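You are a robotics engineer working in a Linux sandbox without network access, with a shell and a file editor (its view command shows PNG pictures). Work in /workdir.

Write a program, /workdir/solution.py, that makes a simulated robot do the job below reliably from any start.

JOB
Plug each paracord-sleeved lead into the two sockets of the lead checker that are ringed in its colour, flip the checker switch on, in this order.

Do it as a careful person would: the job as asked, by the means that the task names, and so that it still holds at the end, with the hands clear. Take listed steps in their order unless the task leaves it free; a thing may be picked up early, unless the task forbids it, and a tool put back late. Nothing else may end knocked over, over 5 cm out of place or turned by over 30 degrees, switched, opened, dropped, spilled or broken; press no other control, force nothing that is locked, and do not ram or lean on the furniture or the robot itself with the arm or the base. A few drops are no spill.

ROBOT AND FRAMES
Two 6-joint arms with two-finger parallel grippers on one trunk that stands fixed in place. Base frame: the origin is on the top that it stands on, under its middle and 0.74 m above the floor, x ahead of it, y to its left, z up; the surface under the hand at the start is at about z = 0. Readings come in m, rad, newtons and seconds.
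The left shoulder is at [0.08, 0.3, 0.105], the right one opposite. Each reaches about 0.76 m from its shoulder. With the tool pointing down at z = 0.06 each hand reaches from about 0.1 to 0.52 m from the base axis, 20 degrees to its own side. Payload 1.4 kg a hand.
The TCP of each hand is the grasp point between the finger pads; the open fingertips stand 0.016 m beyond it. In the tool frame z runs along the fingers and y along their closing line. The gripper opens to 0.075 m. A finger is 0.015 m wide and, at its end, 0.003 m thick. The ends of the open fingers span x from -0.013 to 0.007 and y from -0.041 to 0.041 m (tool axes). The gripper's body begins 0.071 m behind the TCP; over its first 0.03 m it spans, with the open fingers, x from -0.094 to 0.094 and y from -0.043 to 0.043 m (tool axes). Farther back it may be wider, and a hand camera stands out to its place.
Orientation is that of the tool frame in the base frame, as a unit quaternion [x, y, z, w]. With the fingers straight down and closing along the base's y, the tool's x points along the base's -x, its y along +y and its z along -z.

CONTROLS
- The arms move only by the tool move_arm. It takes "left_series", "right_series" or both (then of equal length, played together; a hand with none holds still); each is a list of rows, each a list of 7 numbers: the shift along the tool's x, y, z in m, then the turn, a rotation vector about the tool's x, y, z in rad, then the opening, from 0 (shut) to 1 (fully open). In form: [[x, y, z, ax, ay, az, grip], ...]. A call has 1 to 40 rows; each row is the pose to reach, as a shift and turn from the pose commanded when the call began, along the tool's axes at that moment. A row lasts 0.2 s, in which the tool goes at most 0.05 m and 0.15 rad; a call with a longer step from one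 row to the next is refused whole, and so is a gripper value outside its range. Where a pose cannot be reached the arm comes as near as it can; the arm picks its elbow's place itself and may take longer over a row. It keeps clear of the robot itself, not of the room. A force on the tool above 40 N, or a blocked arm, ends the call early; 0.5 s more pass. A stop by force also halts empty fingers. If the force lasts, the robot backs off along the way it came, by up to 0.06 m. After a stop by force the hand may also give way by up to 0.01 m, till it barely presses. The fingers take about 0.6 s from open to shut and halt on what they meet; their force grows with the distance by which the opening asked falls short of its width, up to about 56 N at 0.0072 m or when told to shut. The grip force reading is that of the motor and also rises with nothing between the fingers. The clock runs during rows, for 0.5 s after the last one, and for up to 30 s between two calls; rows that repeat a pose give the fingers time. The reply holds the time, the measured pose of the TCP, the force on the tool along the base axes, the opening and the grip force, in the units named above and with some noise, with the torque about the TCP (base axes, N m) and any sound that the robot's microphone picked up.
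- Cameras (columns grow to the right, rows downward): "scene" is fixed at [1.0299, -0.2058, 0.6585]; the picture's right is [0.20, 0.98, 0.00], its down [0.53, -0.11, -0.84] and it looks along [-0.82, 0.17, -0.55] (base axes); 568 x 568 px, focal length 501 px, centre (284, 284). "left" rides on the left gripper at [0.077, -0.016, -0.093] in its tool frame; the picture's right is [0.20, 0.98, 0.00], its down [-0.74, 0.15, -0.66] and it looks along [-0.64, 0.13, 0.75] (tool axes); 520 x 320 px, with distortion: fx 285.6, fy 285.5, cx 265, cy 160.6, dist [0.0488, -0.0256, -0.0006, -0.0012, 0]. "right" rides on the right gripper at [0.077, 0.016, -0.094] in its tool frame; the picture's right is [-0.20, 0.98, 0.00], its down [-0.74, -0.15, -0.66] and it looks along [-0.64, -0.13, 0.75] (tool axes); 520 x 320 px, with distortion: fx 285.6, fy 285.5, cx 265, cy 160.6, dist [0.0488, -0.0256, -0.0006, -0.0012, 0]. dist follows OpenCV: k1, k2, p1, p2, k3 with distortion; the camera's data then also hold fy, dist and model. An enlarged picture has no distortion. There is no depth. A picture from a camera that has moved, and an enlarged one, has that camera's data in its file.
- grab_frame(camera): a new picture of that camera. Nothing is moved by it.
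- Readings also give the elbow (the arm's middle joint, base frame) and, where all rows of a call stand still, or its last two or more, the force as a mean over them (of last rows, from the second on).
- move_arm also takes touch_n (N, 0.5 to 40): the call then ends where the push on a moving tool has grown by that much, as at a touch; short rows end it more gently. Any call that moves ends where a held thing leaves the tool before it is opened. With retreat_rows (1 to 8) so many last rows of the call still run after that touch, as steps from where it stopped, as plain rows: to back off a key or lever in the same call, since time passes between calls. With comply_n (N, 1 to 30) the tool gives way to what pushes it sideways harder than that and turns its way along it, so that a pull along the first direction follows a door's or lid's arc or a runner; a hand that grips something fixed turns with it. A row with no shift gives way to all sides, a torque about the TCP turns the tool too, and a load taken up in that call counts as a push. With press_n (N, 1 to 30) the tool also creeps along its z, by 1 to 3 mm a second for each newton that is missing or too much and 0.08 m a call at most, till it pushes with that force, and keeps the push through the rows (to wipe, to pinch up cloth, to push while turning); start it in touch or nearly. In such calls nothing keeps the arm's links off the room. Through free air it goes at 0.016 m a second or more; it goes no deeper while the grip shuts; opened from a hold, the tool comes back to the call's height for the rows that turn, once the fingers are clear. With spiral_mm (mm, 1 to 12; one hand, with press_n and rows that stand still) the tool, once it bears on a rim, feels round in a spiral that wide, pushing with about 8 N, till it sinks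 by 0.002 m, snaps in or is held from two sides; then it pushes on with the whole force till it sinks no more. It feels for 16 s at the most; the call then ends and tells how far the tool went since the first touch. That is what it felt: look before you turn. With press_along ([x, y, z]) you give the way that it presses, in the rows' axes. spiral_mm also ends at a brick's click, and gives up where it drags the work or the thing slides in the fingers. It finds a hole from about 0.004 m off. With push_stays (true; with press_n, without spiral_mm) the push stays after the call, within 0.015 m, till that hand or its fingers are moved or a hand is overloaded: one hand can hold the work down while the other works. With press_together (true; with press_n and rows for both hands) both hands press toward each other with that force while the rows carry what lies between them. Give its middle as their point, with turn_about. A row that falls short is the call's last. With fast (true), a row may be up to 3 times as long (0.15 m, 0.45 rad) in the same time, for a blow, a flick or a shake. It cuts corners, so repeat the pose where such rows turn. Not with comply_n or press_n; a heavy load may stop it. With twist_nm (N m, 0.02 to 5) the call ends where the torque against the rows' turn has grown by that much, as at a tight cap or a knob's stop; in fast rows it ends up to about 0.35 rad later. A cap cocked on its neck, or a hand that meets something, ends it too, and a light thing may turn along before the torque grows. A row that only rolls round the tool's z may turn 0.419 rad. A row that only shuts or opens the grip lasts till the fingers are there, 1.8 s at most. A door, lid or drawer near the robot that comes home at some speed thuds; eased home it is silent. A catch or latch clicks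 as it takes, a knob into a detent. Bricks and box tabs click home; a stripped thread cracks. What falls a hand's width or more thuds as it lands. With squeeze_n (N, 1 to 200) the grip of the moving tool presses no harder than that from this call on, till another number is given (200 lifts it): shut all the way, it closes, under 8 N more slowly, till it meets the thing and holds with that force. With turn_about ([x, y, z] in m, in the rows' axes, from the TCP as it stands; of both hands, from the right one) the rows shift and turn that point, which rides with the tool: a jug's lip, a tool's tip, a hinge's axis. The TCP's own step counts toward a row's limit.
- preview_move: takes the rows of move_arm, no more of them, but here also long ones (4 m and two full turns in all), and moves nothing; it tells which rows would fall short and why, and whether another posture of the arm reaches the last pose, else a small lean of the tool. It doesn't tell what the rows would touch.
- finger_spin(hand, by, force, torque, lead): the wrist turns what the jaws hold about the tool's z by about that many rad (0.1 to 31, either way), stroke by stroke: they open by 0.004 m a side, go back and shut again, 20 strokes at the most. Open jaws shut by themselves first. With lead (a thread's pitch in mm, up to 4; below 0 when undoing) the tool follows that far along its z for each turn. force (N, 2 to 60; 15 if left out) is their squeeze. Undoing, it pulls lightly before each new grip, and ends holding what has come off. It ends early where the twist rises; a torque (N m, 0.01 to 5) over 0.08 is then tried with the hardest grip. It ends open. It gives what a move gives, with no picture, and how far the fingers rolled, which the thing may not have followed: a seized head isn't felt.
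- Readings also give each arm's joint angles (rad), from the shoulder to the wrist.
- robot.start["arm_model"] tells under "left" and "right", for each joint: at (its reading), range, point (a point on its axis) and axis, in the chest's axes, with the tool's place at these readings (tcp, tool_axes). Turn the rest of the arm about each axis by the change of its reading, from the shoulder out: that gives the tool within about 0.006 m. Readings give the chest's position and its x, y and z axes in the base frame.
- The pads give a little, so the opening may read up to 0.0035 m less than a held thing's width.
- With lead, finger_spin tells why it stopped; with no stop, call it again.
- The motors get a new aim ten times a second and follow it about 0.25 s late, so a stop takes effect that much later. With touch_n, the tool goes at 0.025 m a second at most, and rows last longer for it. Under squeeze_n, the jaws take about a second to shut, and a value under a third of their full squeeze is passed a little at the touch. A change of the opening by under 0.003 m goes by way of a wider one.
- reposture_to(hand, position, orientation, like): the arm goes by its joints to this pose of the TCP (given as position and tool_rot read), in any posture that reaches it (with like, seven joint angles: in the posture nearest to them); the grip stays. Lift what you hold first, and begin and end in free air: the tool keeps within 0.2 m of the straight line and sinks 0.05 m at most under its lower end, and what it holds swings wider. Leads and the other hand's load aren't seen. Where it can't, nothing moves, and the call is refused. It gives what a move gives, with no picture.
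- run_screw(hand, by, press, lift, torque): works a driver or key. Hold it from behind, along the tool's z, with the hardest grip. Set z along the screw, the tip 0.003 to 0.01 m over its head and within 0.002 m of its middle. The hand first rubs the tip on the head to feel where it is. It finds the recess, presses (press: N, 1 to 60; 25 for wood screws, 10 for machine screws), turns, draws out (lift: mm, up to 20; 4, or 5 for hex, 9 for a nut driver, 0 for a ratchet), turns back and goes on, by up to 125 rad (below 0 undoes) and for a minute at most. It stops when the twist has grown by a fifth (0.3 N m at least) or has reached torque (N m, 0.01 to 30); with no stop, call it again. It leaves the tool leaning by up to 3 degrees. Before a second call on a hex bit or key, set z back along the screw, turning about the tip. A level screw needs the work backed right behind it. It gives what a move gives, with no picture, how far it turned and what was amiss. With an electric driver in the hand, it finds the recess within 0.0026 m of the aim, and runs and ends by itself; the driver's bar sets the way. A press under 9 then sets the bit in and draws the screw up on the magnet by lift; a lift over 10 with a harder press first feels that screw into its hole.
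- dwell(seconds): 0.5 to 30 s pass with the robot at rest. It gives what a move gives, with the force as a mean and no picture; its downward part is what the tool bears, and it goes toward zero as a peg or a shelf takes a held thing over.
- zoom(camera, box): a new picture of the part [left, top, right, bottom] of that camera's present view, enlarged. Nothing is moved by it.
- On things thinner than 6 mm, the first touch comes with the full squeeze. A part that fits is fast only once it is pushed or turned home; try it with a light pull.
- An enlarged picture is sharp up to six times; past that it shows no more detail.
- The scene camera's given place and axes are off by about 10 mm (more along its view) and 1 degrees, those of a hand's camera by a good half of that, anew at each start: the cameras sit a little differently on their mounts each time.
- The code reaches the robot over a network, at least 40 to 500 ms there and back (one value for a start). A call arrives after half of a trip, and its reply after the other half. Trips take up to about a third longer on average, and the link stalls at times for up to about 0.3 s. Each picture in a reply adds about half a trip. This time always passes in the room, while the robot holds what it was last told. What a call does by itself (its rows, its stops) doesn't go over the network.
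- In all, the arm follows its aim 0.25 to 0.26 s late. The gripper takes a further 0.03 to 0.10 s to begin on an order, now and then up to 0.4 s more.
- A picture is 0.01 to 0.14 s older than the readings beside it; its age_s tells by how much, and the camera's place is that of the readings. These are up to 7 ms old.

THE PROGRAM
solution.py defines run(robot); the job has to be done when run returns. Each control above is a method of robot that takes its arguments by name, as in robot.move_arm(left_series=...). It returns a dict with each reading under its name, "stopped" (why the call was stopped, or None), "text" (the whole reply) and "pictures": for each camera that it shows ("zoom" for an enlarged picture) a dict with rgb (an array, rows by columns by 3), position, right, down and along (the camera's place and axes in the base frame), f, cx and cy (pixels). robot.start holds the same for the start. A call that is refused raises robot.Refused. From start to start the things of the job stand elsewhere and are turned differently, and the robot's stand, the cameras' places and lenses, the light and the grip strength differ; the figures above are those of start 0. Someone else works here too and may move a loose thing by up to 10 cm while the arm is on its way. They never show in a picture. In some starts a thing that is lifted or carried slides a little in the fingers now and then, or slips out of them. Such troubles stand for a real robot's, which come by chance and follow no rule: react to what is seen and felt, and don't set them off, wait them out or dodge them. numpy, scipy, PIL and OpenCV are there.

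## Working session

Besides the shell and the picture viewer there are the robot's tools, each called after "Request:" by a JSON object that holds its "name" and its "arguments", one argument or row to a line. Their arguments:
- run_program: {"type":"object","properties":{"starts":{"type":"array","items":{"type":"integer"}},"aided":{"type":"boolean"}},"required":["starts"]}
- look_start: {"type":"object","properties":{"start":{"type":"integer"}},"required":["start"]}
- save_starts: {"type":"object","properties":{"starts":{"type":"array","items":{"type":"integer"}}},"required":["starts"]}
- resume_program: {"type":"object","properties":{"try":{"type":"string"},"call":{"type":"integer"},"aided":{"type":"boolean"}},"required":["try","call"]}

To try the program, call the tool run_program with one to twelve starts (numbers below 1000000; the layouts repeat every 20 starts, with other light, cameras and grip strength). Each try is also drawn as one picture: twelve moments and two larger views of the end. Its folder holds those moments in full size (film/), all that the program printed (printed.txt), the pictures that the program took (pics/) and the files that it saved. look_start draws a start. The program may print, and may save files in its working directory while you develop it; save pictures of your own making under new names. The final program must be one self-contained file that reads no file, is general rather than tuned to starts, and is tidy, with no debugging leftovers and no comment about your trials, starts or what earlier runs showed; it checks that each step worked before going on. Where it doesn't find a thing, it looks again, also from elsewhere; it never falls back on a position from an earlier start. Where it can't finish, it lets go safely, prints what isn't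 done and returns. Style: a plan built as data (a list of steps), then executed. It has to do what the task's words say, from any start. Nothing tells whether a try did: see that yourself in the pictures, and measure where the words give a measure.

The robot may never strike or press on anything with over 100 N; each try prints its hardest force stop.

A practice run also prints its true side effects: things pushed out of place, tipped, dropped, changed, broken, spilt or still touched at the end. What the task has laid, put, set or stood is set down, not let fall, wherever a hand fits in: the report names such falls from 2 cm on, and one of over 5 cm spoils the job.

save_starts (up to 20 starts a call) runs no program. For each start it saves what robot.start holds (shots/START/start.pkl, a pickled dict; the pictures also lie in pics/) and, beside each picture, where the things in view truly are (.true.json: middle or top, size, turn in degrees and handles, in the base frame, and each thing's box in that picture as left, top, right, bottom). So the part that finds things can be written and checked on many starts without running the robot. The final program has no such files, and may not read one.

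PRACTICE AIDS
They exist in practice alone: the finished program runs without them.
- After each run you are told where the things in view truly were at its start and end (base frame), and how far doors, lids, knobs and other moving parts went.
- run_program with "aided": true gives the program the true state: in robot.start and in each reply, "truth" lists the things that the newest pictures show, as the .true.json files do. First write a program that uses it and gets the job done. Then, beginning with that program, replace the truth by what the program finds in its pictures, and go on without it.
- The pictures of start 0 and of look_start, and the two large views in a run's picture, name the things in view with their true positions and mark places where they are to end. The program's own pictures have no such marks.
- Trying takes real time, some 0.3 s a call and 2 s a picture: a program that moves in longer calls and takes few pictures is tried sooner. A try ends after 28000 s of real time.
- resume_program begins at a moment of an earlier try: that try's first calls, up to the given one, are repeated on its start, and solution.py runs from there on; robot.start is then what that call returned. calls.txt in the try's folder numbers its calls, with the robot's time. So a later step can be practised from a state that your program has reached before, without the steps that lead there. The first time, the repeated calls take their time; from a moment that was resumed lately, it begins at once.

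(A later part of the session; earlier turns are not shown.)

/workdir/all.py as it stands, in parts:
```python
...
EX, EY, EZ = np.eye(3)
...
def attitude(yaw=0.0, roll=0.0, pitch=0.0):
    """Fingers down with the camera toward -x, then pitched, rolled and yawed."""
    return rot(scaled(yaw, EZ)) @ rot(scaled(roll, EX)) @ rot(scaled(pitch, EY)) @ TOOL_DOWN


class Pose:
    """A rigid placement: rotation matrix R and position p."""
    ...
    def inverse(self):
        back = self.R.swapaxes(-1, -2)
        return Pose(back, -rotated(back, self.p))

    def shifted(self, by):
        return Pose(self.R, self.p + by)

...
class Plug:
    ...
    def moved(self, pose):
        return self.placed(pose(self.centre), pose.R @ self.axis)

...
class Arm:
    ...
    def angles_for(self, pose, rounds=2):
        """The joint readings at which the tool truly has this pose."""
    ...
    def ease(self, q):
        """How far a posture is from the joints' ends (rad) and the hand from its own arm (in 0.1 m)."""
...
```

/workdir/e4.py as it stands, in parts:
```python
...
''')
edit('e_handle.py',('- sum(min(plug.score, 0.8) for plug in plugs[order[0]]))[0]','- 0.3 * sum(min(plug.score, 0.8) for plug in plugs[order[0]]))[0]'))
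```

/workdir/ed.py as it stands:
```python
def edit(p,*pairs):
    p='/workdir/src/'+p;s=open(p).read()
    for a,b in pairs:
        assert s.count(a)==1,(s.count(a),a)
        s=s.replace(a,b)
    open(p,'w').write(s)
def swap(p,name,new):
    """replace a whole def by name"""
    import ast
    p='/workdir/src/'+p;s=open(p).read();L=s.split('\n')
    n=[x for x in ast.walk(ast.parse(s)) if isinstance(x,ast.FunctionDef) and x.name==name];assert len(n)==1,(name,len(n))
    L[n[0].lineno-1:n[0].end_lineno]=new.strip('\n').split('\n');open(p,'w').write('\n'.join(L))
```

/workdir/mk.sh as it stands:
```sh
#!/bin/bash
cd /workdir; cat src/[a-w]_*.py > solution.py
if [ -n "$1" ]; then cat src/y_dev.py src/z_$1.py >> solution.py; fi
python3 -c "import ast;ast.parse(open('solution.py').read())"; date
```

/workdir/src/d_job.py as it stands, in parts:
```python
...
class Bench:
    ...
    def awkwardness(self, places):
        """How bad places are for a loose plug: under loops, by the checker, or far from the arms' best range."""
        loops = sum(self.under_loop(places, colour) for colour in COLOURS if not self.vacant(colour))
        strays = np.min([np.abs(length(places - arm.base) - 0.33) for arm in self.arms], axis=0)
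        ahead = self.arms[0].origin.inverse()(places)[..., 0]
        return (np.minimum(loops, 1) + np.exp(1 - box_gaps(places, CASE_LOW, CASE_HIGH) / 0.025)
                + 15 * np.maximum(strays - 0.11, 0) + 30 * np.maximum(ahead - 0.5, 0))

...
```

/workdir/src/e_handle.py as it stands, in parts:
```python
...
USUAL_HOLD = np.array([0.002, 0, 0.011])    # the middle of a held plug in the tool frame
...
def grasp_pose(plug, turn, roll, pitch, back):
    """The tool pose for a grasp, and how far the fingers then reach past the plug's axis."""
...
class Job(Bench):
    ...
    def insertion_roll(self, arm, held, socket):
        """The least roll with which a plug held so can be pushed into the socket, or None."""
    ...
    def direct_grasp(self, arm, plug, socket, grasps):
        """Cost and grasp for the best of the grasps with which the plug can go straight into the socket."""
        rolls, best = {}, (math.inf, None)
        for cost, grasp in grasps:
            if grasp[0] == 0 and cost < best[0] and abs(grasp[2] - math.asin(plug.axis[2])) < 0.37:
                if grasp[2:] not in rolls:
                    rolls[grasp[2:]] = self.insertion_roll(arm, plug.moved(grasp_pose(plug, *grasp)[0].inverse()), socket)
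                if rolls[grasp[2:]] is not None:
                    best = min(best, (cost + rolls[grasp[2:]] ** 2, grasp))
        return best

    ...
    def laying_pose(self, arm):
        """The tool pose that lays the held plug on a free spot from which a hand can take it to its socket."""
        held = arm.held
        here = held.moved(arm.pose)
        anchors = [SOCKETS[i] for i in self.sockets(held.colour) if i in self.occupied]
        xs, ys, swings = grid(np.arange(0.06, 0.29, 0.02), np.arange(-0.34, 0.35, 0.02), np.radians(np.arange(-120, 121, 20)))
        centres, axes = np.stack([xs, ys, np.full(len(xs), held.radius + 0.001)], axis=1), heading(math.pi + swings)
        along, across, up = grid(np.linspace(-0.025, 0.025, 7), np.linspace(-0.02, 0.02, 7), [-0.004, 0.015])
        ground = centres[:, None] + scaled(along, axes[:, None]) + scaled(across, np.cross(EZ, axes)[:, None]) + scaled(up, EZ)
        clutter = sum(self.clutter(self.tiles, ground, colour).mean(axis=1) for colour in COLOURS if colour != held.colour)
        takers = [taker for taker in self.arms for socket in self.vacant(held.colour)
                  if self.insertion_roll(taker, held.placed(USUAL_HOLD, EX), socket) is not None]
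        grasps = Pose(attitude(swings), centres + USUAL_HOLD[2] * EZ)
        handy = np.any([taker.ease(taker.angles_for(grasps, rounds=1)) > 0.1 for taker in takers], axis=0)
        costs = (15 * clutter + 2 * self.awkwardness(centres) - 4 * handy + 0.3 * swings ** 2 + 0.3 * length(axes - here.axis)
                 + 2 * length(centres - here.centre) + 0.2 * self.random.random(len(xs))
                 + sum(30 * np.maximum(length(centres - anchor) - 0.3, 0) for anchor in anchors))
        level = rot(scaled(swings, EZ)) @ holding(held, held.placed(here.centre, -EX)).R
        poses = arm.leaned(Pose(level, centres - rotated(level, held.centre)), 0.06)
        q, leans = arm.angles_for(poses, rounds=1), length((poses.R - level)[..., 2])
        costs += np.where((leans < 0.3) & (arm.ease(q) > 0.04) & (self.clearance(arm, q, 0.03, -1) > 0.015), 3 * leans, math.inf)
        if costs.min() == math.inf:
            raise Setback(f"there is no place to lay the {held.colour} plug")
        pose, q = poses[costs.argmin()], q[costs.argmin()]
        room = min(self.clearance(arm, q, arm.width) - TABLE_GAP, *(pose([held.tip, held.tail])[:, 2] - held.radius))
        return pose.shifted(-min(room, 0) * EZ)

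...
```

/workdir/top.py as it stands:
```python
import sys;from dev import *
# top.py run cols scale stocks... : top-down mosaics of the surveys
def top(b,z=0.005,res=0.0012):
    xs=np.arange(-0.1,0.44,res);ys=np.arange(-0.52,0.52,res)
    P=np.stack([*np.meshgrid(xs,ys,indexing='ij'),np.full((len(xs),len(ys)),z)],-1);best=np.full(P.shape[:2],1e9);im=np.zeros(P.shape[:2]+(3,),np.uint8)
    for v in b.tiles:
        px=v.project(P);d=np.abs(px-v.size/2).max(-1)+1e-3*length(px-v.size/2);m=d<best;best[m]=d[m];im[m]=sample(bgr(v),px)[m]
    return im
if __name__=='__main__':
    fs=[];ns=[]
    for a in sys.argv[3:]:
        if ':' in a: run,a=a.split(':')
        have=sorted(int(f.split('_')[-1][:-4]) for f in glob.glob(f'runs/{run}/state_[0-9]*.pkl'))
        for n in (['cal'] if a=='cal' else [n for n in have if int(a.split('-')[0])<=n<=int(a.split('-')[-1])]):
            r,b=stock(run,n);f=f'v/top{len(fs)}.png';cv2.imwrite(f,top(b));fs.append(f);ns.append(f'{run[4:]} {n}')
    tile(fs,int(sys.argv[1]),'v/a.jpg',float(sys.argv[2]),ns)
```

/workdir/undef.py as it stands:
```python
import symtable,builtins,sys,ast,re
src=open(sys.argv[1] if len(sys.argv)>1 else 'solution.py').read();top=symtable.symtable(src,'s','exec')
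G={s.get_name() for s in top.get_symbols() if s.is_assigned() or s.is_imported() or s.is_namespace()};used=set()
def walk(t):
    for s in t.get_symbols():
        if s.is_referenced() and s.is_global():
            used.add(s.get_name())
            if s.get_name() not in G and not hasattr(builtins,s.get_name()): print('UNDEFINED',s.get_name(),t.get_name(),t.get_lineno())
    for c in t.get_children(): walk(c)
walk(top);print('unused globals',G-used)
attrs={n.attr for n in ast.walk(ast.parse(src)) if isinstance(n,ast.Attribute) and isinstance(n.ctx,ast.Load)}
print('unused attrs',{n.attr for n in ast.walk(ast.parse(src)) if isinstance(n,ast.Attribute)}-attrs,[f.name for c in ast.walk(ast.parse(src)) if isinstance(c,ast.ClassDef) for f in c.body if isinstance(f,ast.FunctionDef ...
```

```bash
cd /workdir && cat > e5.py <<'E'
from ed import *
edit('e_handle.py',('''                    rolls[grasp[2:]] = self.insertion_roll(arm, plug.moved(grasp_pose(plug, *grasp)[0].inverse()), socket)
''','''                    too_far_forward = grasp_pose(plug, *grasp)[0].shifted(0.0025 * plug.axis)
                    rolls[grasp[2:]] = self.insertion_roll(arm, plug.moved(too_far_forward.inverse()), socket)
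'''),
('''        grasps = Pose(attitude(swings), centres + USUAL_HOLD[2] * EZ)
        handy = np.any([taker.ease(taker.angles_for(grasps, rounds=1)) > 0.1 for taker in takers], axis=0)
        costs = (15 * clutter + 2 * self.awkwardness(centres) - 4 * handy''','''        grasps = [Pose(attitude(swings + spring), centres + USUAL_HOLD[2] * EZ) for spring in (-0.7, 0, 0.7)]
        handy = sum(np.any([taker.ease(taker.angles_for(grasp, rounds=1)) > 0.1 for taker in set(takers)], axis=0) for grasp in grasps)
        costs = (15 * clutter + 2 * self.awkwardness(centres) - 2 * handy'''))
E
python3 e5.py; ./mk.sh && python3 undef.py; ./mk.sh exp4
```

```text
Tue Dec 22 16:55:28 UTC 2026
unused globals {'run'}
unused attrs set() []
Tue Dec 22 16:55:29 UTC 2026
```

Request:
{"name": "run_program", "arguments": {
  "starts": [163,203,223,202,208,228,207,216,200,206,211,218]
}}

```text
start 163: the program ran to its end; ended at 1050 s after 580 calls; force stops 0; side effects: none; picture: runs/014_start163/film.png
truly, at the start (base frame, m): yellow lead middle [0.487, 0.047, 0.007]; yellow plug middle [0.363, 0.087, 0.007], turned 64.0 degrees; yellow plug middle [0.383, 0.127, 0.008], turned 61.0 degrees; teal lead middle [0.403, 0.242, 0.003]; teal plug middle [0.287, 0.202, 0.006], turned 99.0 degrees; teal plug middle [0.28, 0.246, 0.006], turned 99.0 degrees; red lead middle [0.439, -0.429, 0.005]; red plug middle [0.305, -0.44, 0.008], turned 85.0 degrees; red plug middle [0.317, -0.41, 0.008], turned 97.0 degrees; purple lead middle [0.504, 0.032, 0.005]; purple plug middle [0.502, -0.099, 0.007], turned 171.0 degrees; purple plug middle [0.46, -0.09, 0.007], turned 166.0 degrees; green lead middle [0.391, -0.362, 0.005]; green plug middle [0.279,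 -0.32, 0.006], turned 57.0 degrees; green plug middle [0.294, -0.283, 0.006], turned 60.0 degrees; checker switch middle [0.225, -0.013, 0.079], slid to 0.0 (shut 0.0, open 0.018)
truly, at the end (base frame, m): yellow lead middle [0.313, -0.078, 0.019]; yellow plug middle [0.255, 0.033, 0.034], turned 90.0 degrees; yellow plug middle [0.255, -0.211, 0.034], turned 91.0 degrees; teal lead middle [0.342, -0.016, 0.022]; teal plug middle [0.263, 0.14, 0.034], turned 88.0 degrees; teal plug middle [0.263, -0.174, 0.034], turned 92.0 degrees; red lead middle [0.356, -0.011, 0.039]; red plug middle [0.255, 0.105, 0.034], turned 89.0 degrees; red plug middle [0.256, -0.139, 0.034], turned 91.0 degrees; purple lead middle [0.331, -0.034, 0.016]; purple plug middle [0.255, -0.103, 0.034], turned 90.0 degrees; purple plug middle [0.255, -0.003, 0.034], turned 89.0 degrees; green lead middle [0.362, 0.004, 0.025]; green plug middle [0.263, 0.069, 0.034], turned 90.0 degrees; green plug middle [0.263, -0.067, 0.034], turned 90.0 degrees; checker switch middle [0.225, 0.005, 0.079], slid to 0.018 (shut 0.0, open 0.018)
truly, parts that move: checker switch slides from 0 (shut) to 18 (open) mm: 0 at the start, 0 to 18 on the way, 18 at the end
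All leads are plugged and the checker is on.

start 203: the program ran to its end; ended at 933 s after 581 calls; force stops 0; side effects: none; picture: runs/014_start203/film.png
truly, at the start (base frame, m): yellow lead middle [0.487, 0.047, 0.007]; yellow plug middle [0.363, 0.087, 0.007], turned 64.0 degrees; yellow plug middle [0.383, 0.127, 0.008], turned 61.0 degrees; teal lead middle [0.403, 0.242, 0.003]; teal plug middle [0.287, 0.202, 0.006], turned 99.0 degrees; teal plug middle [0.28, 0.246, 0.006], turned 99.0 degrees; red lead middle [0.439, -0.429, 0.005]; red plug middle [0.305, -0.44, 0.008], turned 85.0 degrees; red plug middle [0.317, -0.41, 0.008], turned 97.0 degrees; purple lead middle [0.504, 0.032, 0.005]; purple plug middle [0.502, -0.099, 0.007], turned 171.0 degrees; purple plug middle [0.46, -0.09, 0.007], turned 166.0 degrees; green lead middle [0.391, -0.362, 0.005]; green plug middle [0.279, -0.32, 0.006], turned 57.0 degrees; green plug middle [0.294, -0.283, 0.006], turned 60.0 degrees; checker switch middle [0.225, -0.013, 0.079], slid to 0.0 (shut 0.0, open 0.018)
truly, at the end (base frame, m): yellow lead middle [0.313, -0.078, 0.019]; yellow plug middle [0.255, 0.033, 0.034], turned 90.0 degrees; yellow plug middle [0.255, -0.211, 0.034], turned 91.0 degrees; teal lead middle [0.343, -0.014, 0.042]; teal plug middle [0.263, 0.14, 0.034], turned 89.0 degrees; teal plug middle [0.263, -0.174, 0.034], turned 92.0 degrees; red lead middle [0.345, -0.018, 0.034]; red plug middle [0.255, 0.105, 0.034], turned 89.0 degrees; red plug middle [0.256, -0.139, 0.034], turned 91.0 degrees; purple lead middle [0.329, -0.033, 0.017]; purple plug middle [0.255, -0.103, 0.034], turned 90.0 degrees; purple plug middle [0.255, -0.003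, 0.034], turned 89.0 degrees; green lead middle [0.353, -0.003, 0.023]; green plug middle [0.263, 0.069, 0.034], turned 90.0 degrees; green plug middle [0.263, -0.067, 0.034], turned 90.0 degrees; checker switch middle [0.225, 0.005, 0.079], slid to 0.018 (shut 0.0, open 0.018)
truly, parts that move: checker switch slides from 0 (shut) to 18 (open) mm: 0 at the start, 0 to 18 on the way, 18 at the end
All leads are plugged and the checker is on.

start 223: the program ran to its end; ended at 787 s after 580 calls; force stops 0; side effects: none; picture: runs/014_start223/film.png
truly, at the start (base frame, m): yellow lead middle [0.487, 0.047, 0.007]; yellow plug middle [0.363, 0.087, 0.007], turned 64.0 degrees; yellow plug middle [0.383, 0.127, 0.008], turned 61.0 degrees; teal lead middle [0.403, 0.242, 0.003]; teal plug middle [0.287, 0.202, 0.006], turned 99.0 degrees; teal plug middle [0.28, 0.246, 0.006], turned 99.0 degrees; red lead middle [0.439, -0.429, 0.005]; red plug middle [0.305, -0.44, 0.008], turned 85.0 degrees; red plug middle [0.317, -0.41, 0.008], turned 97.0 degrees; purple lead middle [0.504, 0.032, 0.005]; purple plug middle [0.502, -0.099, 0.007], turned 171.0 degrees; purple plug middle [0.46, -0.09, 0.007], turned 166.0 degrees; green lead middle [0.391, -0.362, 0.005]; checker switch middle [0.225, -0.013, 0.079], slid to 0.0 (shut 0.0, open 0.018); small gear middle [0.18, 0.568, 0.021], turned 90.0 degrees; spacer sleeve middle [0.11, 0.59, 0.013], turned 90.0 degrees
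truly, at the end (base frame, m): yellow lead middle [0.313, -0.078, 0.019]; yellow plug middle [0.255, 0.033, 0.034], turned 90.0 degrees; yellow plug middle [0.255, -0.211, 0.034], turned 91.0 degrees; teal lead middle [0.342, -0.016, 0.021]; teal plug middle [0.263, 0.14, 0.034], turned 88.0 degrees; teal plug middle [0.263, -0.174, 0.034], turned 92.0 degrees; red lead middle [0.354, -0.011, 0.033]; red plug middle [0.255, 0.105, 0.034], turned 90.0 degrees; red plug middle [0.255, -0.139, 0.034], turned 91.0 degrees; purple lead middle [0.329, -0.034, 0.018]; purple plug middle [0.255, -0.103, 0.034], turned 90.0 degrees; purple plug middle [0.256, -0.003, 0.034], turned 89.0 degrees; green lead middle [0.356, -0.003, 0.019]; green plug middle [0.263, 0.069, 0.034], turned 90.0 degrees; green plug middle [0.263, -0.067, 0.034], turned 90.0 degrees; checker switch middle [0.225, 0.005, 0.079], slid to 0.018 (shut 0.0, open 0.018)
truly, parts that move: checker switch slides from 0 (shut) to 18 (open) mm: 0 at the start, 0 to 18 on the way, 18 at the end
All leads are plugged and the checker is on.

start 202: the program ran to its end; ended at 878 s after 603 calls; force stops 0; side effects: none; picture: runs/014_start202/film.png
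truly, at the start (base frame, m): yellow lead middle [0.371, 0.379, 0.006]; yellow plug middle [0.252, 0.322, 0.008], turned 108.0 degrees; teal lead middle [0.452, 0.383, 0.003]; teal plug middle [0.334, 0.412, 0.006], turned 66.0 degrees; teal plug middle [0.35, 0.453, 0.006], turned 66.0 degrees; red lead middle [0.413, -0.247, 0.003]; purple lead middle [0.403, 0.137, 0.003]; purple plug middle [0.459, 0.019, 0.008], turned -164.0 degrees; purple plug middle [0.417, 0.007, 0.008], turned -164.0 degrees; green lead middle [0.525, -0.053, 0.003]; green plug middle [0.435, -0.137, 0.006], turned 123.0 degrees; green plug middle [0.411, -0.1, 0.006], turned 123.0 degrees; checker switch middle [0.275, 0.087, 0.079], slid to 0.0 (shut 0.0, open 0.018); middle gear middle [0.315, 0.685, 0.011], turned 90.0 degrees; small gear middle [0.23, 0.668, 0.021], turned 90.0 degrees
truly, at the end (base frame, m): yellow lead middle [0.379, 0.021, 0.038]; yellow plug middle [0.305, 0.133, 0.034], turned 90.0 degrees; yellow plug middle [0.305, -0.111, 0.034], turned 91.0 degrees; teal lead middle [0.378, 0.141, 0.053]; teal plug middle [0.348, 0.185, 0.031], turned 26.0 degrees; teal plug middle [0.314, 0.241, 0.034], turned -90.0 degrees; red lead middle [0.413, -0.247, 0.003]; red plug middle [0.315, -0.335, 0.008], turned 122.0 degrees; red plug middle [0.292, -0.298, 0.008], turned 122.0 degrees; purple lead middle [0.431, 0.045, 0.016]; purple plug middle [0.305, -0.003, 0.034], turned 90.0 degrees; purple plug middle [0.305, 0.097, 0.034], turned 90.0 degrees; green lead middle [0.419, 0.102, 0.019]; green plug middle [0.313, 0.168, 0.034], turned 88.0 degrees; green plug middle [0.313, 0.033, 0.034], turned 91.0 degrees; checker switch middle [0.275, 0.087, 0.079], slid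 to 0.0 (shut 0.0, open 0.018)
truly, parts that move: checker switch slides from 0 (shut) to 18 (open) mm: 0 at the start, 0 to 0 on the way, 0 at the end
Could not plug lead 4 of 5: neither a teal plug nor its cord lies where a hand can take it.
Not done: plug lead 4 of 5; plug lead 5 of 5; switch the checker on.
Leads not plugged: red, teal

start 208: the program ran to its end; ended at 1100 s after 726 calls; force stops 0; side effects: none; picture: runs/014_start208/film.png
truly, at the start (base frame, m): yellow lead middle [0.526, 0.259, 0.003]; yellow plug middle [0.421, 0.181, 0.008], turned 117.0 degrees; yellow plug middle [0.402, 0.22, 0.008], turned 117.0 degrees; teal lead middle [0.406, 0.357, 0.003]; teal plug middle [0.299, 0.296, 0.006], turned 109.0 degrees; teal plug middle [0.285, 0.338, 0.006], turned 109.0 degrees; red lead middle [0.461, -0.465, 0.006]; red plug middle [0.336, -0.424, 0.008], turned 63.0 degrees; red plug middle [0.357, -0.384, 0.007], turned 62.0 degrees; purple lead middle [0.44, -0.06, 0.003]; purple plug middle [0.471, -0.187, 0.008], turned -176.0 degrees; purple plug middle [0.427, -0.19, 0.008], turned -176.0 degrees; green lead middle [0.351, -0.433, 0.003]; green plug middle [0.24, -0.379, 0.006], turned 54.0 degrees; green plug middle [0.265, -0.344, 0.006], turned 54.0 degrees; checker switch middle [0.225, -0.013, 0.079], slid to 0.0 (shut 0.0, open 0.018)
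truly, at the end (base frame, m): yellow lead middle [0.34, -0.088, 0.042]; yellow plug middle [0.255, 0.033, 0.034], turned 90.0 degrees; yellow plug middle [0.255, -0.211, 0.034], turned 91.0 degrees; teal lead middle [0.348, -0.016, 0.029]; teal plug middle [0.263, 0.14, 0.034], turned 87.0 degrees; teal plug middle [0.263, -0.174, 0.034], turned 93.0 degrees; red lead middle [0.351, -0.021, 0.03]; red plug middle [0.255, 0.105, 0.034], turned -90.0 degrees; red plug middle [0.255, -0.139, 0.034], turned -90.0 degrees; purple lead middle [0.379, -0.048, 0.022]; purple plug middle [0.255, -0.103, 0.034], turned 90.0 degrees; purple plug middle [0.256, -0.003, 0.034], turned 90.0 degrees; green lead middle [0.349, 0.003, 0.039]; green plug middle [0.264, 0.069, 0.034], turned 90.0 degrees; green plug middle [0.263, -0.067, 0.034], turned 90.0 degrees; checker switch middle [0.225, 0.005, 0.079], slid to 0.018 (shut 0.0, open 0.018)
truly, parts that move: checker switch slides from 0 (shut) to 18 (open) mm: 0 at the start, 0 to 18 on the way, 18 at the end
All leads are plugged and the checker is on.

start 228: the program ran to its end; ended at 902 s after 586 calls; force stops 0; side effects: none; picture: runs/014_start228/film.png
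truly, at the start (base frame, m): yellow lead middle [0.526, 0.259, 0.003]; yellow plug middle [0.421, 0.181, 0.008], turned 117.0 degrees; yellow plug middle [0.402, 0.22, 0.008], turned 117.0 degrees; teal lead middle [0.406, 0.357, 0.003]; teal plug middle [0.299, 0.296, 0.006], turned 109.0 degrees; teal plug middle [0.285, 0.338, 0.006], turned 109.0 degrees; red lead middle [0.461, -0.465, 0.006]; red plug middle [0.336, -0.424, 0.008], turned 63.0 degrees; red plug middle [0.357, -0.384, 0.007], turned 62.0 degrees; purple lead middle [0.44, -0.06, 0.003]; purple plug middle [0.471, -0.187, 0.008], turned -176.0 degrees; purple plug middle [0.427, -0.19, 0.008], turned -176.0 degrees; green lead middle [0.351, -0.433, 0.003]; green plug middle [0.24, -0.379, 0.006], turned 54.0 degrees; green plug middle [0.265, -0.344, 0.006], turned 54.0 degrees; checker switch middle [0.225, -0.013, 0.079], slid to 0.0 (shut 0.0, open 0.018)
truly, at the end (base frame, m): yellow lead middle [0.35, -0.089, 0.031]; yellow plug middle [0.255, 0.033, 0.034], turned 89.0 degrees; yellow plug middle [0.255, -0.211, 0.034], turned 90.0 degrees; teal lead middle [0.338, -0.018, 0.033]; teal plug middle [0.263, 0.14, 0.034], turned 88.0 degrees; teal plug middle [0.263, -0.174, 0.034], turned 91.0 degrees; red lead middle [0.345, -0.017, 0.022]; red plug middle [0.255, 0.105, 0.034], turned 89.0 degrees; red plug middle [0.255, -0.139, 0.034], turned 91.0 degrees; purple lead middle [0.38, -0.045, 0.014]; purple plug middle [0.255, -0.103, 0.034], turned 90.0 degrees; purple plug middle [0.255, -0.003, 0.034], turned 90.0 degrees; green lead middle [0.371, -0.003, 0.02]; green plug middle [0.263, 0.069, 0.034], turned 89.0 degrees; green plug middle [0.263, -0.067, 0.034], turned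 90.0 degrees; checker switch middle [0.225, 0.005, 0.079], slid to 0.018 (shut 0.0, open 0.018)
truly, parts that move: checker switch slides from 0 (shut) to 18 (open) mm: 0 at the start, 0 to 18 on the way, 18 at the end
All leads are plugged and the checker is on.

start 207: the program ran to its end; ended at 977 s after 661 calls; force stops 0; side effects: none; picture: runs/014_start207/film.png
truly, at the start (base frame, m): yellow lead middle [0.482, 0.318, 0.004]; yellow plug middle [0.359, 0.276, 0.008], turned 100.0 degrees; yellow plug middle [0.352, 0.319, 0.008], turned 99.0 degrees; teal lead middle [0.368, 0.271, 0.003]; teal plug middle [0.245, 0.274, 0.006], turned 78.0 degrees; teal plug middle [0.254, 0.317, 0.006], turned 79.0 degrees; red lead middle [0.538, -0.35, 0.003]; red plug middle [0.411, -0.383, 0.008], turned 95.0 degrees; red plug middle [0.407, -0.339, 0.008], turned 95.0 degrees; purple lead middle [0.404, 0.119, 0.003]; purple plug middle [0.478, 0.011, 0.008], turned -155.0 degrees; purple plug middle [0.439, -0.007, 0.008], turned -155.0 degrees; green lead middle [0.513, -0.238, 0.003]; green plug middle [0.397, -0.196, 0.006], turned 60.0 degrees; green plug middle [0.419, -0.158, 0.006], turned 60.0 degrees; checker switch middle [0.225, 0.037, 0.079], slid to 0.0 (shut 0.0, open 0.018)
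truly, at the end (base frame, m): yellow lead middle [0.325, -0.051, 0.033]; yellow plug middle [0.255, -0.161, 0.034], turned 90.0 degrees; yellow plug middle [0.256, 0.083, 0.034], turned 89.0 degrees; teal lead middle [0.344, 0.034, 0.027]; teal plug middle [0.263, 0.19, 0.034], turned 88.0 degrees; teal plug middle [0.264, -0.125, 0.034], turned 91.0 degrees; red lead middle [0.356, 0.031, 0.034]; red plug middle [0.255, 0.155, 0.034], turned 90.0 degrees; red plug middle [0.255, -0.089, 0.034], turned 90.0 degrees; purple lead middle [0.38, 0.0, 0.014]; purple plug middle [0.255, -0.053, 0.034], turned 90.0 degrees; purple plug middle [0.255, 0.047, 0.034], turned 90.0 degrees; green lead middle [0.364, 0.04, 0.023]; green plug middle [0.264, 0.119, 0.034], turned 90.0 degrees; green plug middle [0.263, -0.017, 0.034], turned 91.0 degrees; checker switch middle [0.225, 0.055, 0.079], slid to 0.018 (shut 0.0, open 0.018)
truly, parts that move: checker switch slides from 0 (shut) to 18 (open) mm: 0 at the start, 0 to 18 on the way, 18 at the end
All leads are plugged and the checker is on.

start 216: the program ran to its end; ended at 909 s after 654 calls; force stops 0; side effects: none; picture: runs/014_start216/film.png
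truly, at the start (base frame, m): yellow lead middle [0.495, 0.264, 0.003]; yellow plug middle [0.371, 0.223, 0.008], turned 98.0 degrees; yellow plug middle [0.365, 0.267, 0.008], turned 98.0 degrees; teal lead middle [0.367, 0.292, 0.003]; teal plug middle [0.245, 0.261, 0.006], turned 77.0 degrees; teal plug middle [0.255, 0.304, 0.006], turned 77.0 degrees; red lead middle [0.474, -0.415, 0.003]; red plug middle [0.343, -0.419, 0.008], turned 82.0 degrees; red plug middle [0.349, -0.375, 0.008], turned 82.0 degrees; purple lead middle [0.423, -0.078, 0.003]; purple plug middle [0.445, -0.207, 0.008], turned 180.0 degrees; purple plug middle [0.401, -0.206, 0.008], turned 180.0 degrees; green lead middle [0.458, -0.28, 0.003]; green plug middle [0.343, -0.326, 0.006], turned 102.0 degrees; checker switch middle [0.225, -0.013, 0.079], slid to 0.0 (shut 0.0, open 0.018); middle gear middle [0.265, 0.585, 0.011], turned 90.0 degrees
truly, at the end (base frame, m): yellow lead middle [0.347, -0.088, 0.023]; yellow plug middle [0.256, 0.033, 0.034], turned 89.0 degrees; yellow plug middle [0.256, -0.211, 0.034], turned 91.0 degrees; teal lead middle [0.334, -0.018, 0.034]; teal plug middle [0.263, 0.14, 0.034], turned 88.0 degrees; teal plug middle [0.263, -0.175, 0.034], turned 91.0 degrees; red lead middle [0.353, -0.018, 0.026]; red plug middle [0.255, 0.105, 0.034], turned 89.0 degrees; red plug middle [0.255, -0.139, 0.034], turned 91.0 degrees; purple lead middle [0.381, -0.052, 0.015]; purple plug middle [0.255, -0.103, 0.034], turned 90.0 degrees; purple plug middle [0.255, -0.003, 0.034], turned 90.0 degrees; green lead middle [0.369, 0.003, 0.02]; green plug middle [0.263, 0.069, 0.034], turned 89.0 degrees; green plug middle [0.263, -0.067, 0.034], turned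 91.0 degrees; checker switch middle [0.225, 0.005, 0.079], slid to 0.018 (shut 0.0, open 0.018)
truly, parts that move: checker switch slides from 0 (shut) to 18 (open) mm: 0 at the start, 0 to 18 on the way, 18 at the end
All leads are plugged and the checker is on.

start 200: the program ran to its end; ended at 844 s after 583 calls; force stops 0; side effects: none; picture: runs/014_start200/film.png
truly, at the start (base frame, m): yellow lead middle [0.479, 0.184, 0.003]; yellow plug middle [0.356, 0.229, 0.008], turned 60.0 degrees; yellow plug middle [0.378, 0.267, 0.008], turned 60.0 degrees; teal lead middle [0.39, 0.31, 0.003]; teal plug middle [0.279, 0.257, 0.006], turned 106.0 degrees; teal plug middle [0.267, 0.299, 0.006], turned 106.0 degrees; red lead middle [0.339, -0.386, 0.003]; red plug middle [0.233, -0.463, 0.008], turned 117.0 degrees; red plug middle [0.213, -0.424, 0.008], turned 117.0 degrees; purple lead middle [0.496, -0.055, 0.003]; purple plug middle [0.52, -0.184, 0.008], turned -180.0 degrees; purple plug middle [0.476, -0.184, 0.008], turned -180.0 degrees; green lead middle [0.447, -0.231, 0.003]; green plug middle [0.323, -0.229, 0.006], turned 79.0 degrees; green plug middle [0.332, -0.186, 0.006], turned 79.0 degrees; checker switch middle [0.225, -0.013, 0.079], slid to 0.0 (shut 0.0, open 0.018)
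truly, at the end (base frame, m): yellow lead middle [0.347, -0.088, 0.025]; yellow plug middle [0.255, 0.033, 0.034], turned 89.0 degrees; yellow plug middle [0.255, -0.211, 0.034], turned 91.0 degrees; teal lead middle [0.341, -0.018, 0.032]; teal plug middle [0.263, 0.14, 0.034], turned 88.0 degrees; teal plug middle [0.263, -0.175, 0.034], turned 91.0 degrees; red lead middle [0.349, -0.019, 0.027]; red plug middle [0.255, 0.105, 0.034], turned 89.0 degrees; red plug middle [0.255, -0.139, 0.034], turned 90.0 degrees; purple lead middle [0.381, -0.054, 0.014]; purple plug middle [0.255, -0.103, 0.034], turned 90.0 degrees; purple plug middle [0.256, -0.003, 0.034], turned 90.0 degrees; green lead middle [0.369, 0.003, 0.018]; green plug middle [0.263, 0.069, 0.034], turned 89.0 degrees; green plug middle [0.264, -0.067, 0.034], turned 91.0 degrees; checker switch middle [0.225, 0.005, 0.079], slid to 0.018 (shut 0.0, open 0.018)
truly, parts that move: checker switch slides from 0 (shut) to 18 (open) mm: 0 at the start, 0 to 18 on the way, 18 at the end
All leads are plugged and the checker is on.

start 206: the program ran to its end; ended at 986 s after 572 calls; force stops 0; side effects: none; picture: runs/014_start206/film.png
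truly, at the start (base frame, m): yellow lead middle [0.527, 0.129, 0.003]; yellow plug middle [0.397, 0.116, 0.008], turned 86.0 degrees; yellow plug middle [0.4, 0.16, 0.008], turned 86.0 degrees; teal lead middle [0.391, 0.304, 0.003]; teal plug middle [0.269, 0.289, 0.006], turned 87.0 degrees; teal plug middle [0.271, 0.332, 0.006], turned 87.0 degrees; red lead middle [0.304, -0.363, 0.003]; red plug middle [0.186, -0.419, 0.008], turned 106.0 degrees; red plug middle [0.174, -0.377, 0.008], turned 106.0 degrees; purple lead middle [0.579, -0.031, 0.002]; purple plug middle [0.516, -0.146, 0.007], turned 141.0 degrees; purple plug middle [0.482, -0.118, 0.007], turned 141.0 degrees; green lead middle [0.434, -0.238, 0.003]; green plug middle [0.323, -0.291, 0.006], turned 105.0 degrees; checker switch middle [0.225, -0.013, 0.079], slid to 0.0 (shut 0.0, open 0.018); small gear middle [0.18, 0.568, 0.021], turned 90.0 degrees
truly, at the end (base frame, m): yellow lead middle [0.35, -0.088, 0.026]; yellow plug middle [0.255, 0.033, 0.034], turned 89.0 degrees; yellow plug middle [0.255, -0.211, 0.034], turned 91.0 degrees; teal lead middle [0.339, -0.018, 0.033]; teal plug middle [0.263, 0.14, 0.034], turned 88.0 degrees; teal plug middle [0.263, -0.175, 0.034], turned 91.0 degrees; red lead middle [0.348, -0.019, 0.027]; red plug middle [0.255, 0.105, 0.034], turned 89.0 degrees; red plug middle [0.255, -0.139, 0.034], turned 91.0 degrees; purple lead middle [0.381, -0.054, 0.015]; purple plug middle [0.255, -0.103, 0.034], turned 90.0 degrees; purple plug middle [0.255, -0.003, 0.034], turned 90.0 degrees; green lead middle [0.369, 0.003, 0.018]; green plug middle [0.263, 0.069, 0.034], turned 89.0 degrees; green plug middle [0.263, -0.067, 0.034], turned 91.0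 degrees; checker switch middle [0.225, 0.005, 0.079], slid to 0.018 (shut 0.0, open 0.018)
truly, parts that move: checker switch slides from 0 (shut) to 18 (open) mm: 0 at the start, 0 to 18 on the way, 18 at the end
All leads are plugged and the checker is on.

start 211: the program ran to its end; ended at 870 s after 602 calls; force stops 0; side effects: none; picture: runs/014_start211/film.png
truly, at the start (base frame, m): yellow lead middle [0.361, 0.186, 0.006]; yellow plug middle [0.235, 0.217, 0.008], turned -102.0 degrees; yellow plug middle [0.265, 0.265, 0.009], turned -135.0 degrees; teal lead middle [0.513, 0.302, 0.003]; teal plug middle [0.391, 0.292, 0.006], turned 85.0 degrees; teal plug middle [0.395, 0.336, 0.006], turned 85.0 degrees; red lead middle [0.357, -0.403, 0.003]; red plug middle [0.227, -0.386, 0.008], turned 73.0 degrees; red plug middle [0.24, -0.344, 0.008], turned 73.0 degrees; purple lead middle [0.367, 0.09, 0.003]; purple plug middle [0.458, -0.005, 0.008], turned -144.0 degrees; purple plug middle [0.421, -0.028, 0.008], turned -146.0 degrees; green lead middle [0.556, -0.291, 0.003]; green plug middle [0.443, -0.242, 0.006], turned 57.0 degrees; green plug middle [0.467, -0.205, 0.006], turned 57.0 degrees; checker switch middle [0.225, -0.013, 0.079], slid to 0.0 (shut 0.0, open 0.018)
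truly, at the end (base frame, m): yellow lead middle [0.327, -0.099, 0.028]; yellow plug middle [0.255, 0.033, 0.034], turned -91.0 degrees; yellow plug middle [0.255, -0.211, 0.034], turned -90.0 degrees; teal lead middle [0.341, -0.018, 0.033]; teal plug middle [0.263, 0.14, 0.034], turned 88.0 degrees; teal plug middle [0.263, -0.175, 0.034], turned 91.0 degrees; red lead middle [0.347, -0.018, 0.026]; red plug middle [0.255, 0.105, 0.034], turned 90.0 degrees; red plug middle [0.255, -0.139, 0.034], turned 90.0 degrees; purple lead middle [0.381, -0.05, 0.015]; purple plug middle [0.255, -0.103, 0.034], turned 90.0 degrees; purple plug middle [0.255, -0.003, 0.034], turned 90.0 degrees; green lead middle [0.369, 0.002, 0.02]; green plug middle [0.263, 0.069, 0.034], turned 89.0 degrees; green plug middle [0.263, -0.067, 0.034], turned 91.0 degrees; checker switch middle [0.225, 0.005, 0.079], slid to 0.018 (shut 0.0, open 0.018)
truly, parts that move: checker switch slides from 0 (shut) to 18 (open) mm: 0 at the start, 0 to 18 on the way, 18 at the end
All leads are plugged and the checker is on.

start 218: the program ran to its end; ended at 915 s after 613 calls; force stops 0; side effects: none; picture: runs/014_start218/film.png
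truly, at the start (base frame, m): yellow lead middle [0.422, 0.193, 0.003]; yellow plug middle [0.291, 0.187, 0.008], turned 83.0 degrees; yellow plug middle [0.297, 0.231, 0.008], turned 83.0 degrees; teal lead middle [0.356, 0.314, 0.003]; teal plug middle [0.233, 0.315, 0.006], turned 80.0 degrees; teal plug middle [0.241, 0.358, 0.006], turned 80.0 degrees; red lead middle [0.36, -0.352, 0.003]; red plug middle [0.251, -0.422, 0.008], turned 117.0 degrees; red plug middle [0.231, -0.383, 0.008], turned 117.0 degrees; purple lead middle [0.545, 0.02, 0.003]; purple plug middle [0.495, -0.101, 0.008], turned 148.0 degrees; purple plug middle [0.458, -0.078, 0.008], turned 148.0 degrees; green lead middle [0.506, -0.302, 0.003]; green plug middle [0.384, -0.285, 0.006], turned 72.0 degrees; green plug middle [0.397, -0.243, 0.006], turned 72.0 degrees; checker switch middle [0.225, -0.013, 0.079], slid to 0.0 (shut 0.0, open 0.018)
truly, at the end (base frame, m): yellow lead middle [0.348, -0.088, 0.027]; yellow plug middle [0.255, 0.033, 0.034], turned 89.0 degrees; yellow plug middle [0.255, -0.211, 0.034], turned 91.0 degrees; teal lead middle [0.341, -0.018, 0.033]; teal plug middle [0.263, 0.14, 0.034], turned 89.0 degrees; teal plug middle [0.263, -0.174, 0.034], turned 92.0 degrees; red lead middle [0.349, -0.018, 0.027]; red plug middle [0.255, 0.105, 0.034], turned 89.0 degrees; red plug middle [0.255, -0.139, 0.034], turned 90.0 degrees; purple lead middle [0.38, -0.055, 0.014]; purple plug middle [0.255, -0.103, 0.034], turned 90.0 degrees; purple plug middle [0.255, -0.003, 0.034], turned 90.0 degrees; green lead middle [0.369, 0.003, 0.018]; green plug middle [0.263, 0.069, 0.034], turned 89.0 degrees; green plug middle [0.263, -0.067, 0.034], turned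 91.0 degrees; checker switch middle [0.225, 0.005, 0.079], slid to 0.018 (shut 0.0, open 0.018)
truly, parts that move: checker switch slides from 0 (shut) to 18 (open) mm: 0 at the start, 0 to 18 on the way, 18 at the end
All leads are plugged and the checker is on.
```

```bash
cd /workdir && cp -r src old/src8 && python3 lg.py '014_*'
```

```text
014_start163: |Ly6 x1 |Ly0 x1 |Rp5 x1 |Rp3 x1 |Rg4 x1 |Rg7 x1 |Rr2 x1 |Rr8 x1 |Lt9 x1 |Lt1 x1 { [571] {'heard': 'click'} } 572:push_switch real 1413
014_start200: |Rp5 x1 |Rp3 x1 |Rg4 x1 |Rg7 x1 |Ly6 x1 |Ly0 x1 |Rr2 x1 |Rr8 x1 |Lt9 x1 |Lt1 x1 { [574] {'heard': 'click'} } 575:push_switch real 1161
014_start202: |Rp5 x1 |Lp3 x1 |Rg4 x1 |Rg7 x1 |Ly6 x1 |Ly0 x1 |Lt9 !421 insert: teal plug did not find its socket; 431:put_down |Rt9 !455 approach: right hand cannot get over teal plug; |Rt9 x1 !509 survey: right hand's load snagged; |none !519 choose_drag: neither a teal plug nor its cord lies where a hand can take it; |none !523 choose_drag: neither a teal plug nor its cord lies where a hand can take it; |none !527 choose_drag: neither a teal plug nor its cord lies where a hand can take it; |none !531 choose_drag: neither a teal plug nor its cord lies where a hand can take it; |none !535 choose_drag: neither a teal plug nor its cord lies where a hand can take it; |none !539 choose_drag: neither a teal plug nor its cord lies where a hand can take it; |none !543 choose_drag: neither a teal plug nor its cord lies where a hand can take it; |none !547 choose_drag: neither a teal plug nor its cord lies where a hand can take it; |none !551 choose_drag: neither a teal plug nor its cord lies where a hand can take it; |none !555 choose_drag: neither a teal plug nor its cord lies where a hand can take it; |none !559 choose_drag: neither a teal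 plug nor its cord lies where a hand can take it; |none !563 choose_drag: neither a teal plug nor its cord lies where a hand can take it; |none !567 choose_drag: neither a teal plug nor its cord lies where a hand can take it; |none !571 choose_drag: neither a teal plug nor its cord lies where a hand can take it; |none !575 choose_drag: neither a teal plug nor its cord lies where a hand can take it; |none !579 choose_drag: neither a teal plug nor its cord lies where a hand can take it; |none !583 choose_drag: neither a teal plug nor its cord lies where a hand can take it; |none !587 choose_drag: neither a teal plug nor its cord lies where a hand can take it; |none !591 choose_drag: neither a teal plug nor its cord lies where a hand can take it; |none !595 choose_drag: neither a teal plug nor its cord lies where a hand can take it; |none !599 choose_drag: neither a teal plug nor its cord lies where a hand can take it; real 1389
014_start203: !60 learn_arm: right hand has no clear way; |Ly6 x1 |Ly0 x1 |Rp5 x1 |Rp3 x1 |Rg4 x1 |Rg7 x1 |Rr2 x1 |Rr8 x1 |Lt9 x1 |Lt1 x1 { [572] {'heard': 'click'} } 573:push_switch real 1264
014_start206: |Rp5 x1 |Rp3 x1 |Rg4 x1 |Rg7 x1 |Ly6 x1 |Ly0 x1 |Rr2 x1 |Rr8 x1 |Lt9 x1 |Lt1 x1 { [563] {'heard': 'click'} } 564:push_switch real 1241
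014_start207: |Rp5 x1 |Rp3 x1 |Rg4 x1 |Rg7 x1 |Lt9 x1 |Lt1 x1 |Ly6 !373 deliver: left hand's load snagged; !378 put_down: left hand's load snagged; |Ly0 !411 approach: left hand cannot get over yellow plug; |Ly0 !430 spot_plug: yellow plug is not to be seen where it was; |Ly6 x1 |Ly0 x2 |Rr2 x1 |Rr8 x1 { [652] {'heard': 'click'} } 653:push_switch real 1401
014_start208: |Rp5 x1 |Rp3 x1 |Rg4 x1 |Rg7 x1 |Rr2 x1 |Lr8 !327 spot_plug: red plug is not to be seen where it was; |Rr8 !343 approach: right hand cannot get over red plug; |none 371:drag |none !385 choose_drag: neither a red plug nor its cord lies where a hand can take it; |Lr8 !415 approach: left hand cannot get over red plug; |Rr8 !439 deliver: right hand's load snagged; !443 put_down: right hand's load snagged; |Lr8 x1 |Ly6 x1 |Ly0 x1 |Lt9 x1 |Lt1 x2 { [717] {'heard': 'click'} } 718:push_switch real 1558
014_start211: |Rp5 x1 |Rp3 x3 |Rg4 x1 |Rg7 x7 |Ly6 x1 |Ly0 x1 |Rr2 x1 |Rr8 x1 |Lt9 x1 |Lt1 x1 { [593] {'heard': 'click'} } 594:push_switch real 1224
014_start216: |Rp5 x1 |Rp3 x1 |Ly6 x1 |Ly0 x1 |Rg4 x1 |Rg7 x1 |Rr2 x1 |Rr8 x1 |Lt9 x1 |Lt1 !558 insert: a pose is out of reach; 575:put_down |Lt1 x2 { [645] {'heard': 'click'} } 646:push_switch real 1322
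014_start218: |Rp5 !94 approach: right hand cannot get over purple plug; |Lp5 x1 |Rp3 x1 |Rg4 x1 |Rg7 x1 |Ly6 x1 |Ly0 x1 |Rr2 x1 |Rr8 x1 |Lt9 x1 |Lt1 x1 { [604] {'heard': 'click'} } 605:push_switch real 1216
014_start223: |Ly6 x1 |Ly0 x1 |Rp5 x1 |Rp3 x1 |Rg4 x1 |Rg7 x1 |Rr2 x1 |Rr8 x1 |Lt9 x1 |Lt1 x1 { [571] {'heard': 'click'} } 572:push_switch real 1214
014_start228: |Rp5 x1 |Rp3 x1 |Rr2 x1 |Rr8 x1 |Rg4 x1 |Rg7 x1 |Ly6 x1 |Ly0 x1 |Lt9 x1 |Lt1 x1 { [577] {'heard': 'click'} } 578:push_switch real 1222
```

```bash
cd /workdir && python3 top.py 3 0.55 014_start202:260-520 014_start207:260-400 014_start208:270-386; python3 lg.py 014_start202 365 520; python3 lg.py 014_start207 355 460; python3 lg.py 014_start208 320 470
```

```text
014_start202: x0 |376 survey() occ [] seated 6 knob 22.0
376 t595  (L, <teal c[125 106.6 6] y79.3 u-0.4 s0.80>, (0, 0, 0, 0.002), 9) |378 see ([128.2 105.7 8.8] y92.3 u-15.6 s0.99>) |380 see ([128.5 105 9.1] y92.1 u-17.0 s0.95>) |382 see ([128.2 105.6 9.9] y92.2 u-16.4 s0.87>) g (0, 0, -0.0698, 0.002)) |386 h [0.7 0.2 12.6] y-0.0 u12.7 s0.83> w 10.6 |396 h [0.7 0.2 12.5] y-0.0 u12.7 s0.71> w 10.6 !421 insert: teal plug did not find its socket; |421 laying_pose(L) -> P[103.5 299.8 19.1] |431 put_down(L) -> None |441 survey() occ [] seated 6 knob 22.0
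441 t716  (R, <teal c[121 -94.9 6] y-83.8 u-2.3 s0.93>, (0, 0, 0, 0.002), 9) |443 see ([125.8 -95.1 8.9] y-92.1 u-15.8 s0.91>) |445 see ([124.2 -93.9 9.3] y-91.5 u-18.1 s0.76>) |447 see ([124.4 -90.5 8.4] y-93.1 u-4.7 s0.75>) |449 see ([124.6 -94.2 9] y-91.7 u-16.9 s0.91>) |451 see ([123.6 -93.2 9.5] y-91.2 u-19.7 s0.87>) |453 see ([125 -90.2 8.3] y86.5 u5.4 s0.75>) |455 see ([125.3 -95.7 8.6] y-92.3 u-14.3 s0.86>) !455 approach: right hand cannot get over teal plug; |464 survey() occ [] seated 6 knob 22.0
464 t752  (R, <teal c[121.2 -95.8 6] y-84.2 u-2.4 s0.93>, (0, 0, 0, 0.002), 9) |466 see ([125.7 -96.6 8.6] y-92.2 u-14.5 s0.86>) |468 see ([125 -90.3 6] y-93.3 u-0.0 s0.72>) |470 see ([125.4 -95.6 8.2] y-93.0 u-10.9 s0.88>) |472 see ([124.1 -95.5 10] y-92.0 u-14.3 s0.91>) g (0, 0, -0.209, 0.002)) |476 h [2.4 -0.2 13] y-0.0 u2.7 s0.74> w 10.6 |487 h [2.3 -0.2 13.1] y0.0 u2.8 s0.71> w 10.6 x1 !509 survey: right hand's load snagged; |519 survey() occ [] seated 7 knob 22.0
519 t834  None !519 choose_drag: neither a teal plug nor its cord lies where a hand can take it;
014_start207: |362 survey() occ [] seated 6 knob 22.3
362 t542  (L, <yellow c[104.9 61.1 7.5] y106.7 u-1.0 s0.93>, (0, 0, 0, 0.002), 6) |364 see ([108.6 60.8 8.8] y110.5 u-7.0 s0.64>) |366 see ([108 59.2 7.5] y111.6 u-0.0 s0.47>) g (0, 0, 0, 0.002)) |370 h [1 0.1 11.9] y-0.1 u0.1 s0.34> w 13.8 !373 deliver: left hand's load snagged; |373 laying_pose(L) -> P[120.9 299.6 20.4] !378 put_down: left hand's load snagged; |394 survey() occ [] seated 6 knob 22.3
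394 t589  (L, <yellow c[-63.9 603.7 7.5] y107.5 u-0.0 s0.59>, (3.14, 0, 0, 0.008), 0) |397 see ([-65.1 596.2 15.3] y15.6 u-0.2 s0.18>) |400 see ([-69.6 662.4 7.5] y150.1 u-0.0 s0.09>) |402 see ([-79.1 672.2 15.4] y104.4 u-2.6 s0.16>) |404 see ([-69.5 667.2 13.1] y5.6 u0.7 s0.16>) |407 see ([-67.4 730.5 7.5] y166.4 u0.0 s0.08>) |409 see ([-78.3 736.3 15.5] y106.9 u2.0 s0.18>) |411 see ([-71.1 730.2 11.4] y-39.6 u5.1 s0.16>) !411 approach: left hand cannot get over yellow plug; |420 survey() occ [] seated 6 knob 22.3
420 t647  (L, <yellow c[-75.3 604.7 7.5] y98.4 u0.5 s0.63>, (3.14, 0, 0, 0.008), 0) |422 see ([-69.8 597.7 8.6] y10.6 u-6.0 s0.14>) |425 see ([-68.3 667.7 9.6] y-82.6 u-11.5 s0.12>) |427 see ([-68.5 666 7.5] y-7.6 u0.0 s0.14>) !430 spot_plug: yellow plug is not to be seen where it was; |440 survey() occ [] seated 6 knob 22.3
440 t681  (L, <yellow c[164.1 72 7.5] y75.5 u0.1 s0.77>, (0, 0, 0, -0.003), 6) |442 see ([166.1 72.3 7.5] y78.5 u-0.0 s0.76>) |444 see ([165 70.4 7.5] y78.5 u-0.0 s0.72>) g (0, 0, 0, 0.002)) |448 h [2.4 -0.2 10.1] y0.0 u-0.2 s0.81> w 13.5 |459 h [2.4 -0.2 10.1] y0.1 u-0.4 s0.67> w 13.5
014_start208:
324 t535  (L, <red c[44.8 712.1 7.5] y83.2 u0.3 s0.62>, (3.14, 0, 0, 0.002), 8) !327 spot_plug: red plug is not to be seen where it was; |336 survey() occ [] seated 5 knob 22.0
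340 t558  (R, <red c[394.9 -285.7 7.5] y123.9 u0.0 s0.54>, (0, 0, -0.698, 0.002), 8) |343 see ([484.1 -343.1 8.8] y20.1 u-5.5 s0.11>) !343 approach: right hand cannot get over red plug; |353 survey() occ [] seated 5 knob 22.0
357 t581  None |357 choose_drag(red, (<red c[403 -290 7.5] y124.0 u0.0 s0.51>)) -> (R, <red c[223.6 -146.4 6] y-157.5 u-0.0 s0.83>, [-141 51.3 0]) |371 drag(R, <red c[223.6 -146.4 6] y-157.5 u-0.0 s0.83>, [-141 51.3 0]) -> None |381 survey() occ [] seated 5 knob 22.0
385 t623  None !385 choose_drag: neither a red plug nor its cord lies where a hand can take it; |389 survey() occ [] seated 5 knob 22.0
397 t638  (L, <red c[40.4 708.8 7.5] y86.7 u0.0 s0.66>, (3.14, 0, 0, 0.002), 8) |400 see ([34.4 732.4 7.5] y155.2 u-0.0 s0.14>) |402 see ([33.4 736.7 7.5] y117.2 u-0.0 s0.09>) |405 see ([39.1 728.8 7.5] y86.2 u-0.0 s0.16>) |407 see ([34.1 735.4 7.5] y-11.9 u-0.0 s0.11>) |410 see ([25 703.9 7.5] y-58.9 u-0.0 s0.11>) |413 see ([43.7 714 8.6] y55.6 u6.3 s0.08>) |415 see ([42.4 707.9 9.8] y60.1 u-2.8 s0.13>) !415 approach: left hand cannot get over red plug; |424 survey() occ [] seated 5 knob 22.0
424 t682  (R, <red c[149.6 21.5 7.5] y160.1 u-0.0 s0.51>, (0, 0, 0, 0.002), 8) |426 see ([149.2 22.1 8.9] y161.8 u-7.6 s0.46>) |428 see ([150.1 20.7 7.5] y161.2 u-0.0 s0.45>) g (0, 0, 0, 0.008)) |432 h [4.2 0.4 13.1] y0.0 u1.1 s0.30> w 13.3 !439 deliver: right hand's load snagged; |439 laying_pose(R) -> P[164.4 -200.4 21.5] !443 put_down: right hand's load snagged; |459 survey() occ [] seated 5 knob 22.0
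459 t732  (L, <red c[136.7 81.9 7.5] y124.3 u-0.8 s0.83>, (0, 0, 0, 0.005), 8) |461 see ([137.4 83.4 7.5] y125.2 u0.0 s0.87>) |463 see ([143.7 80.2 7.5] y125.0 u-0.0 s0.53>) |465 see ([138.6 82.6 7.5] y119.0 u0.0 s0.87>) |467 see ([140.7 82.3 7.5] y120.9 u0.0 s0.79>) g (0, 0, 0, 0.002))
```

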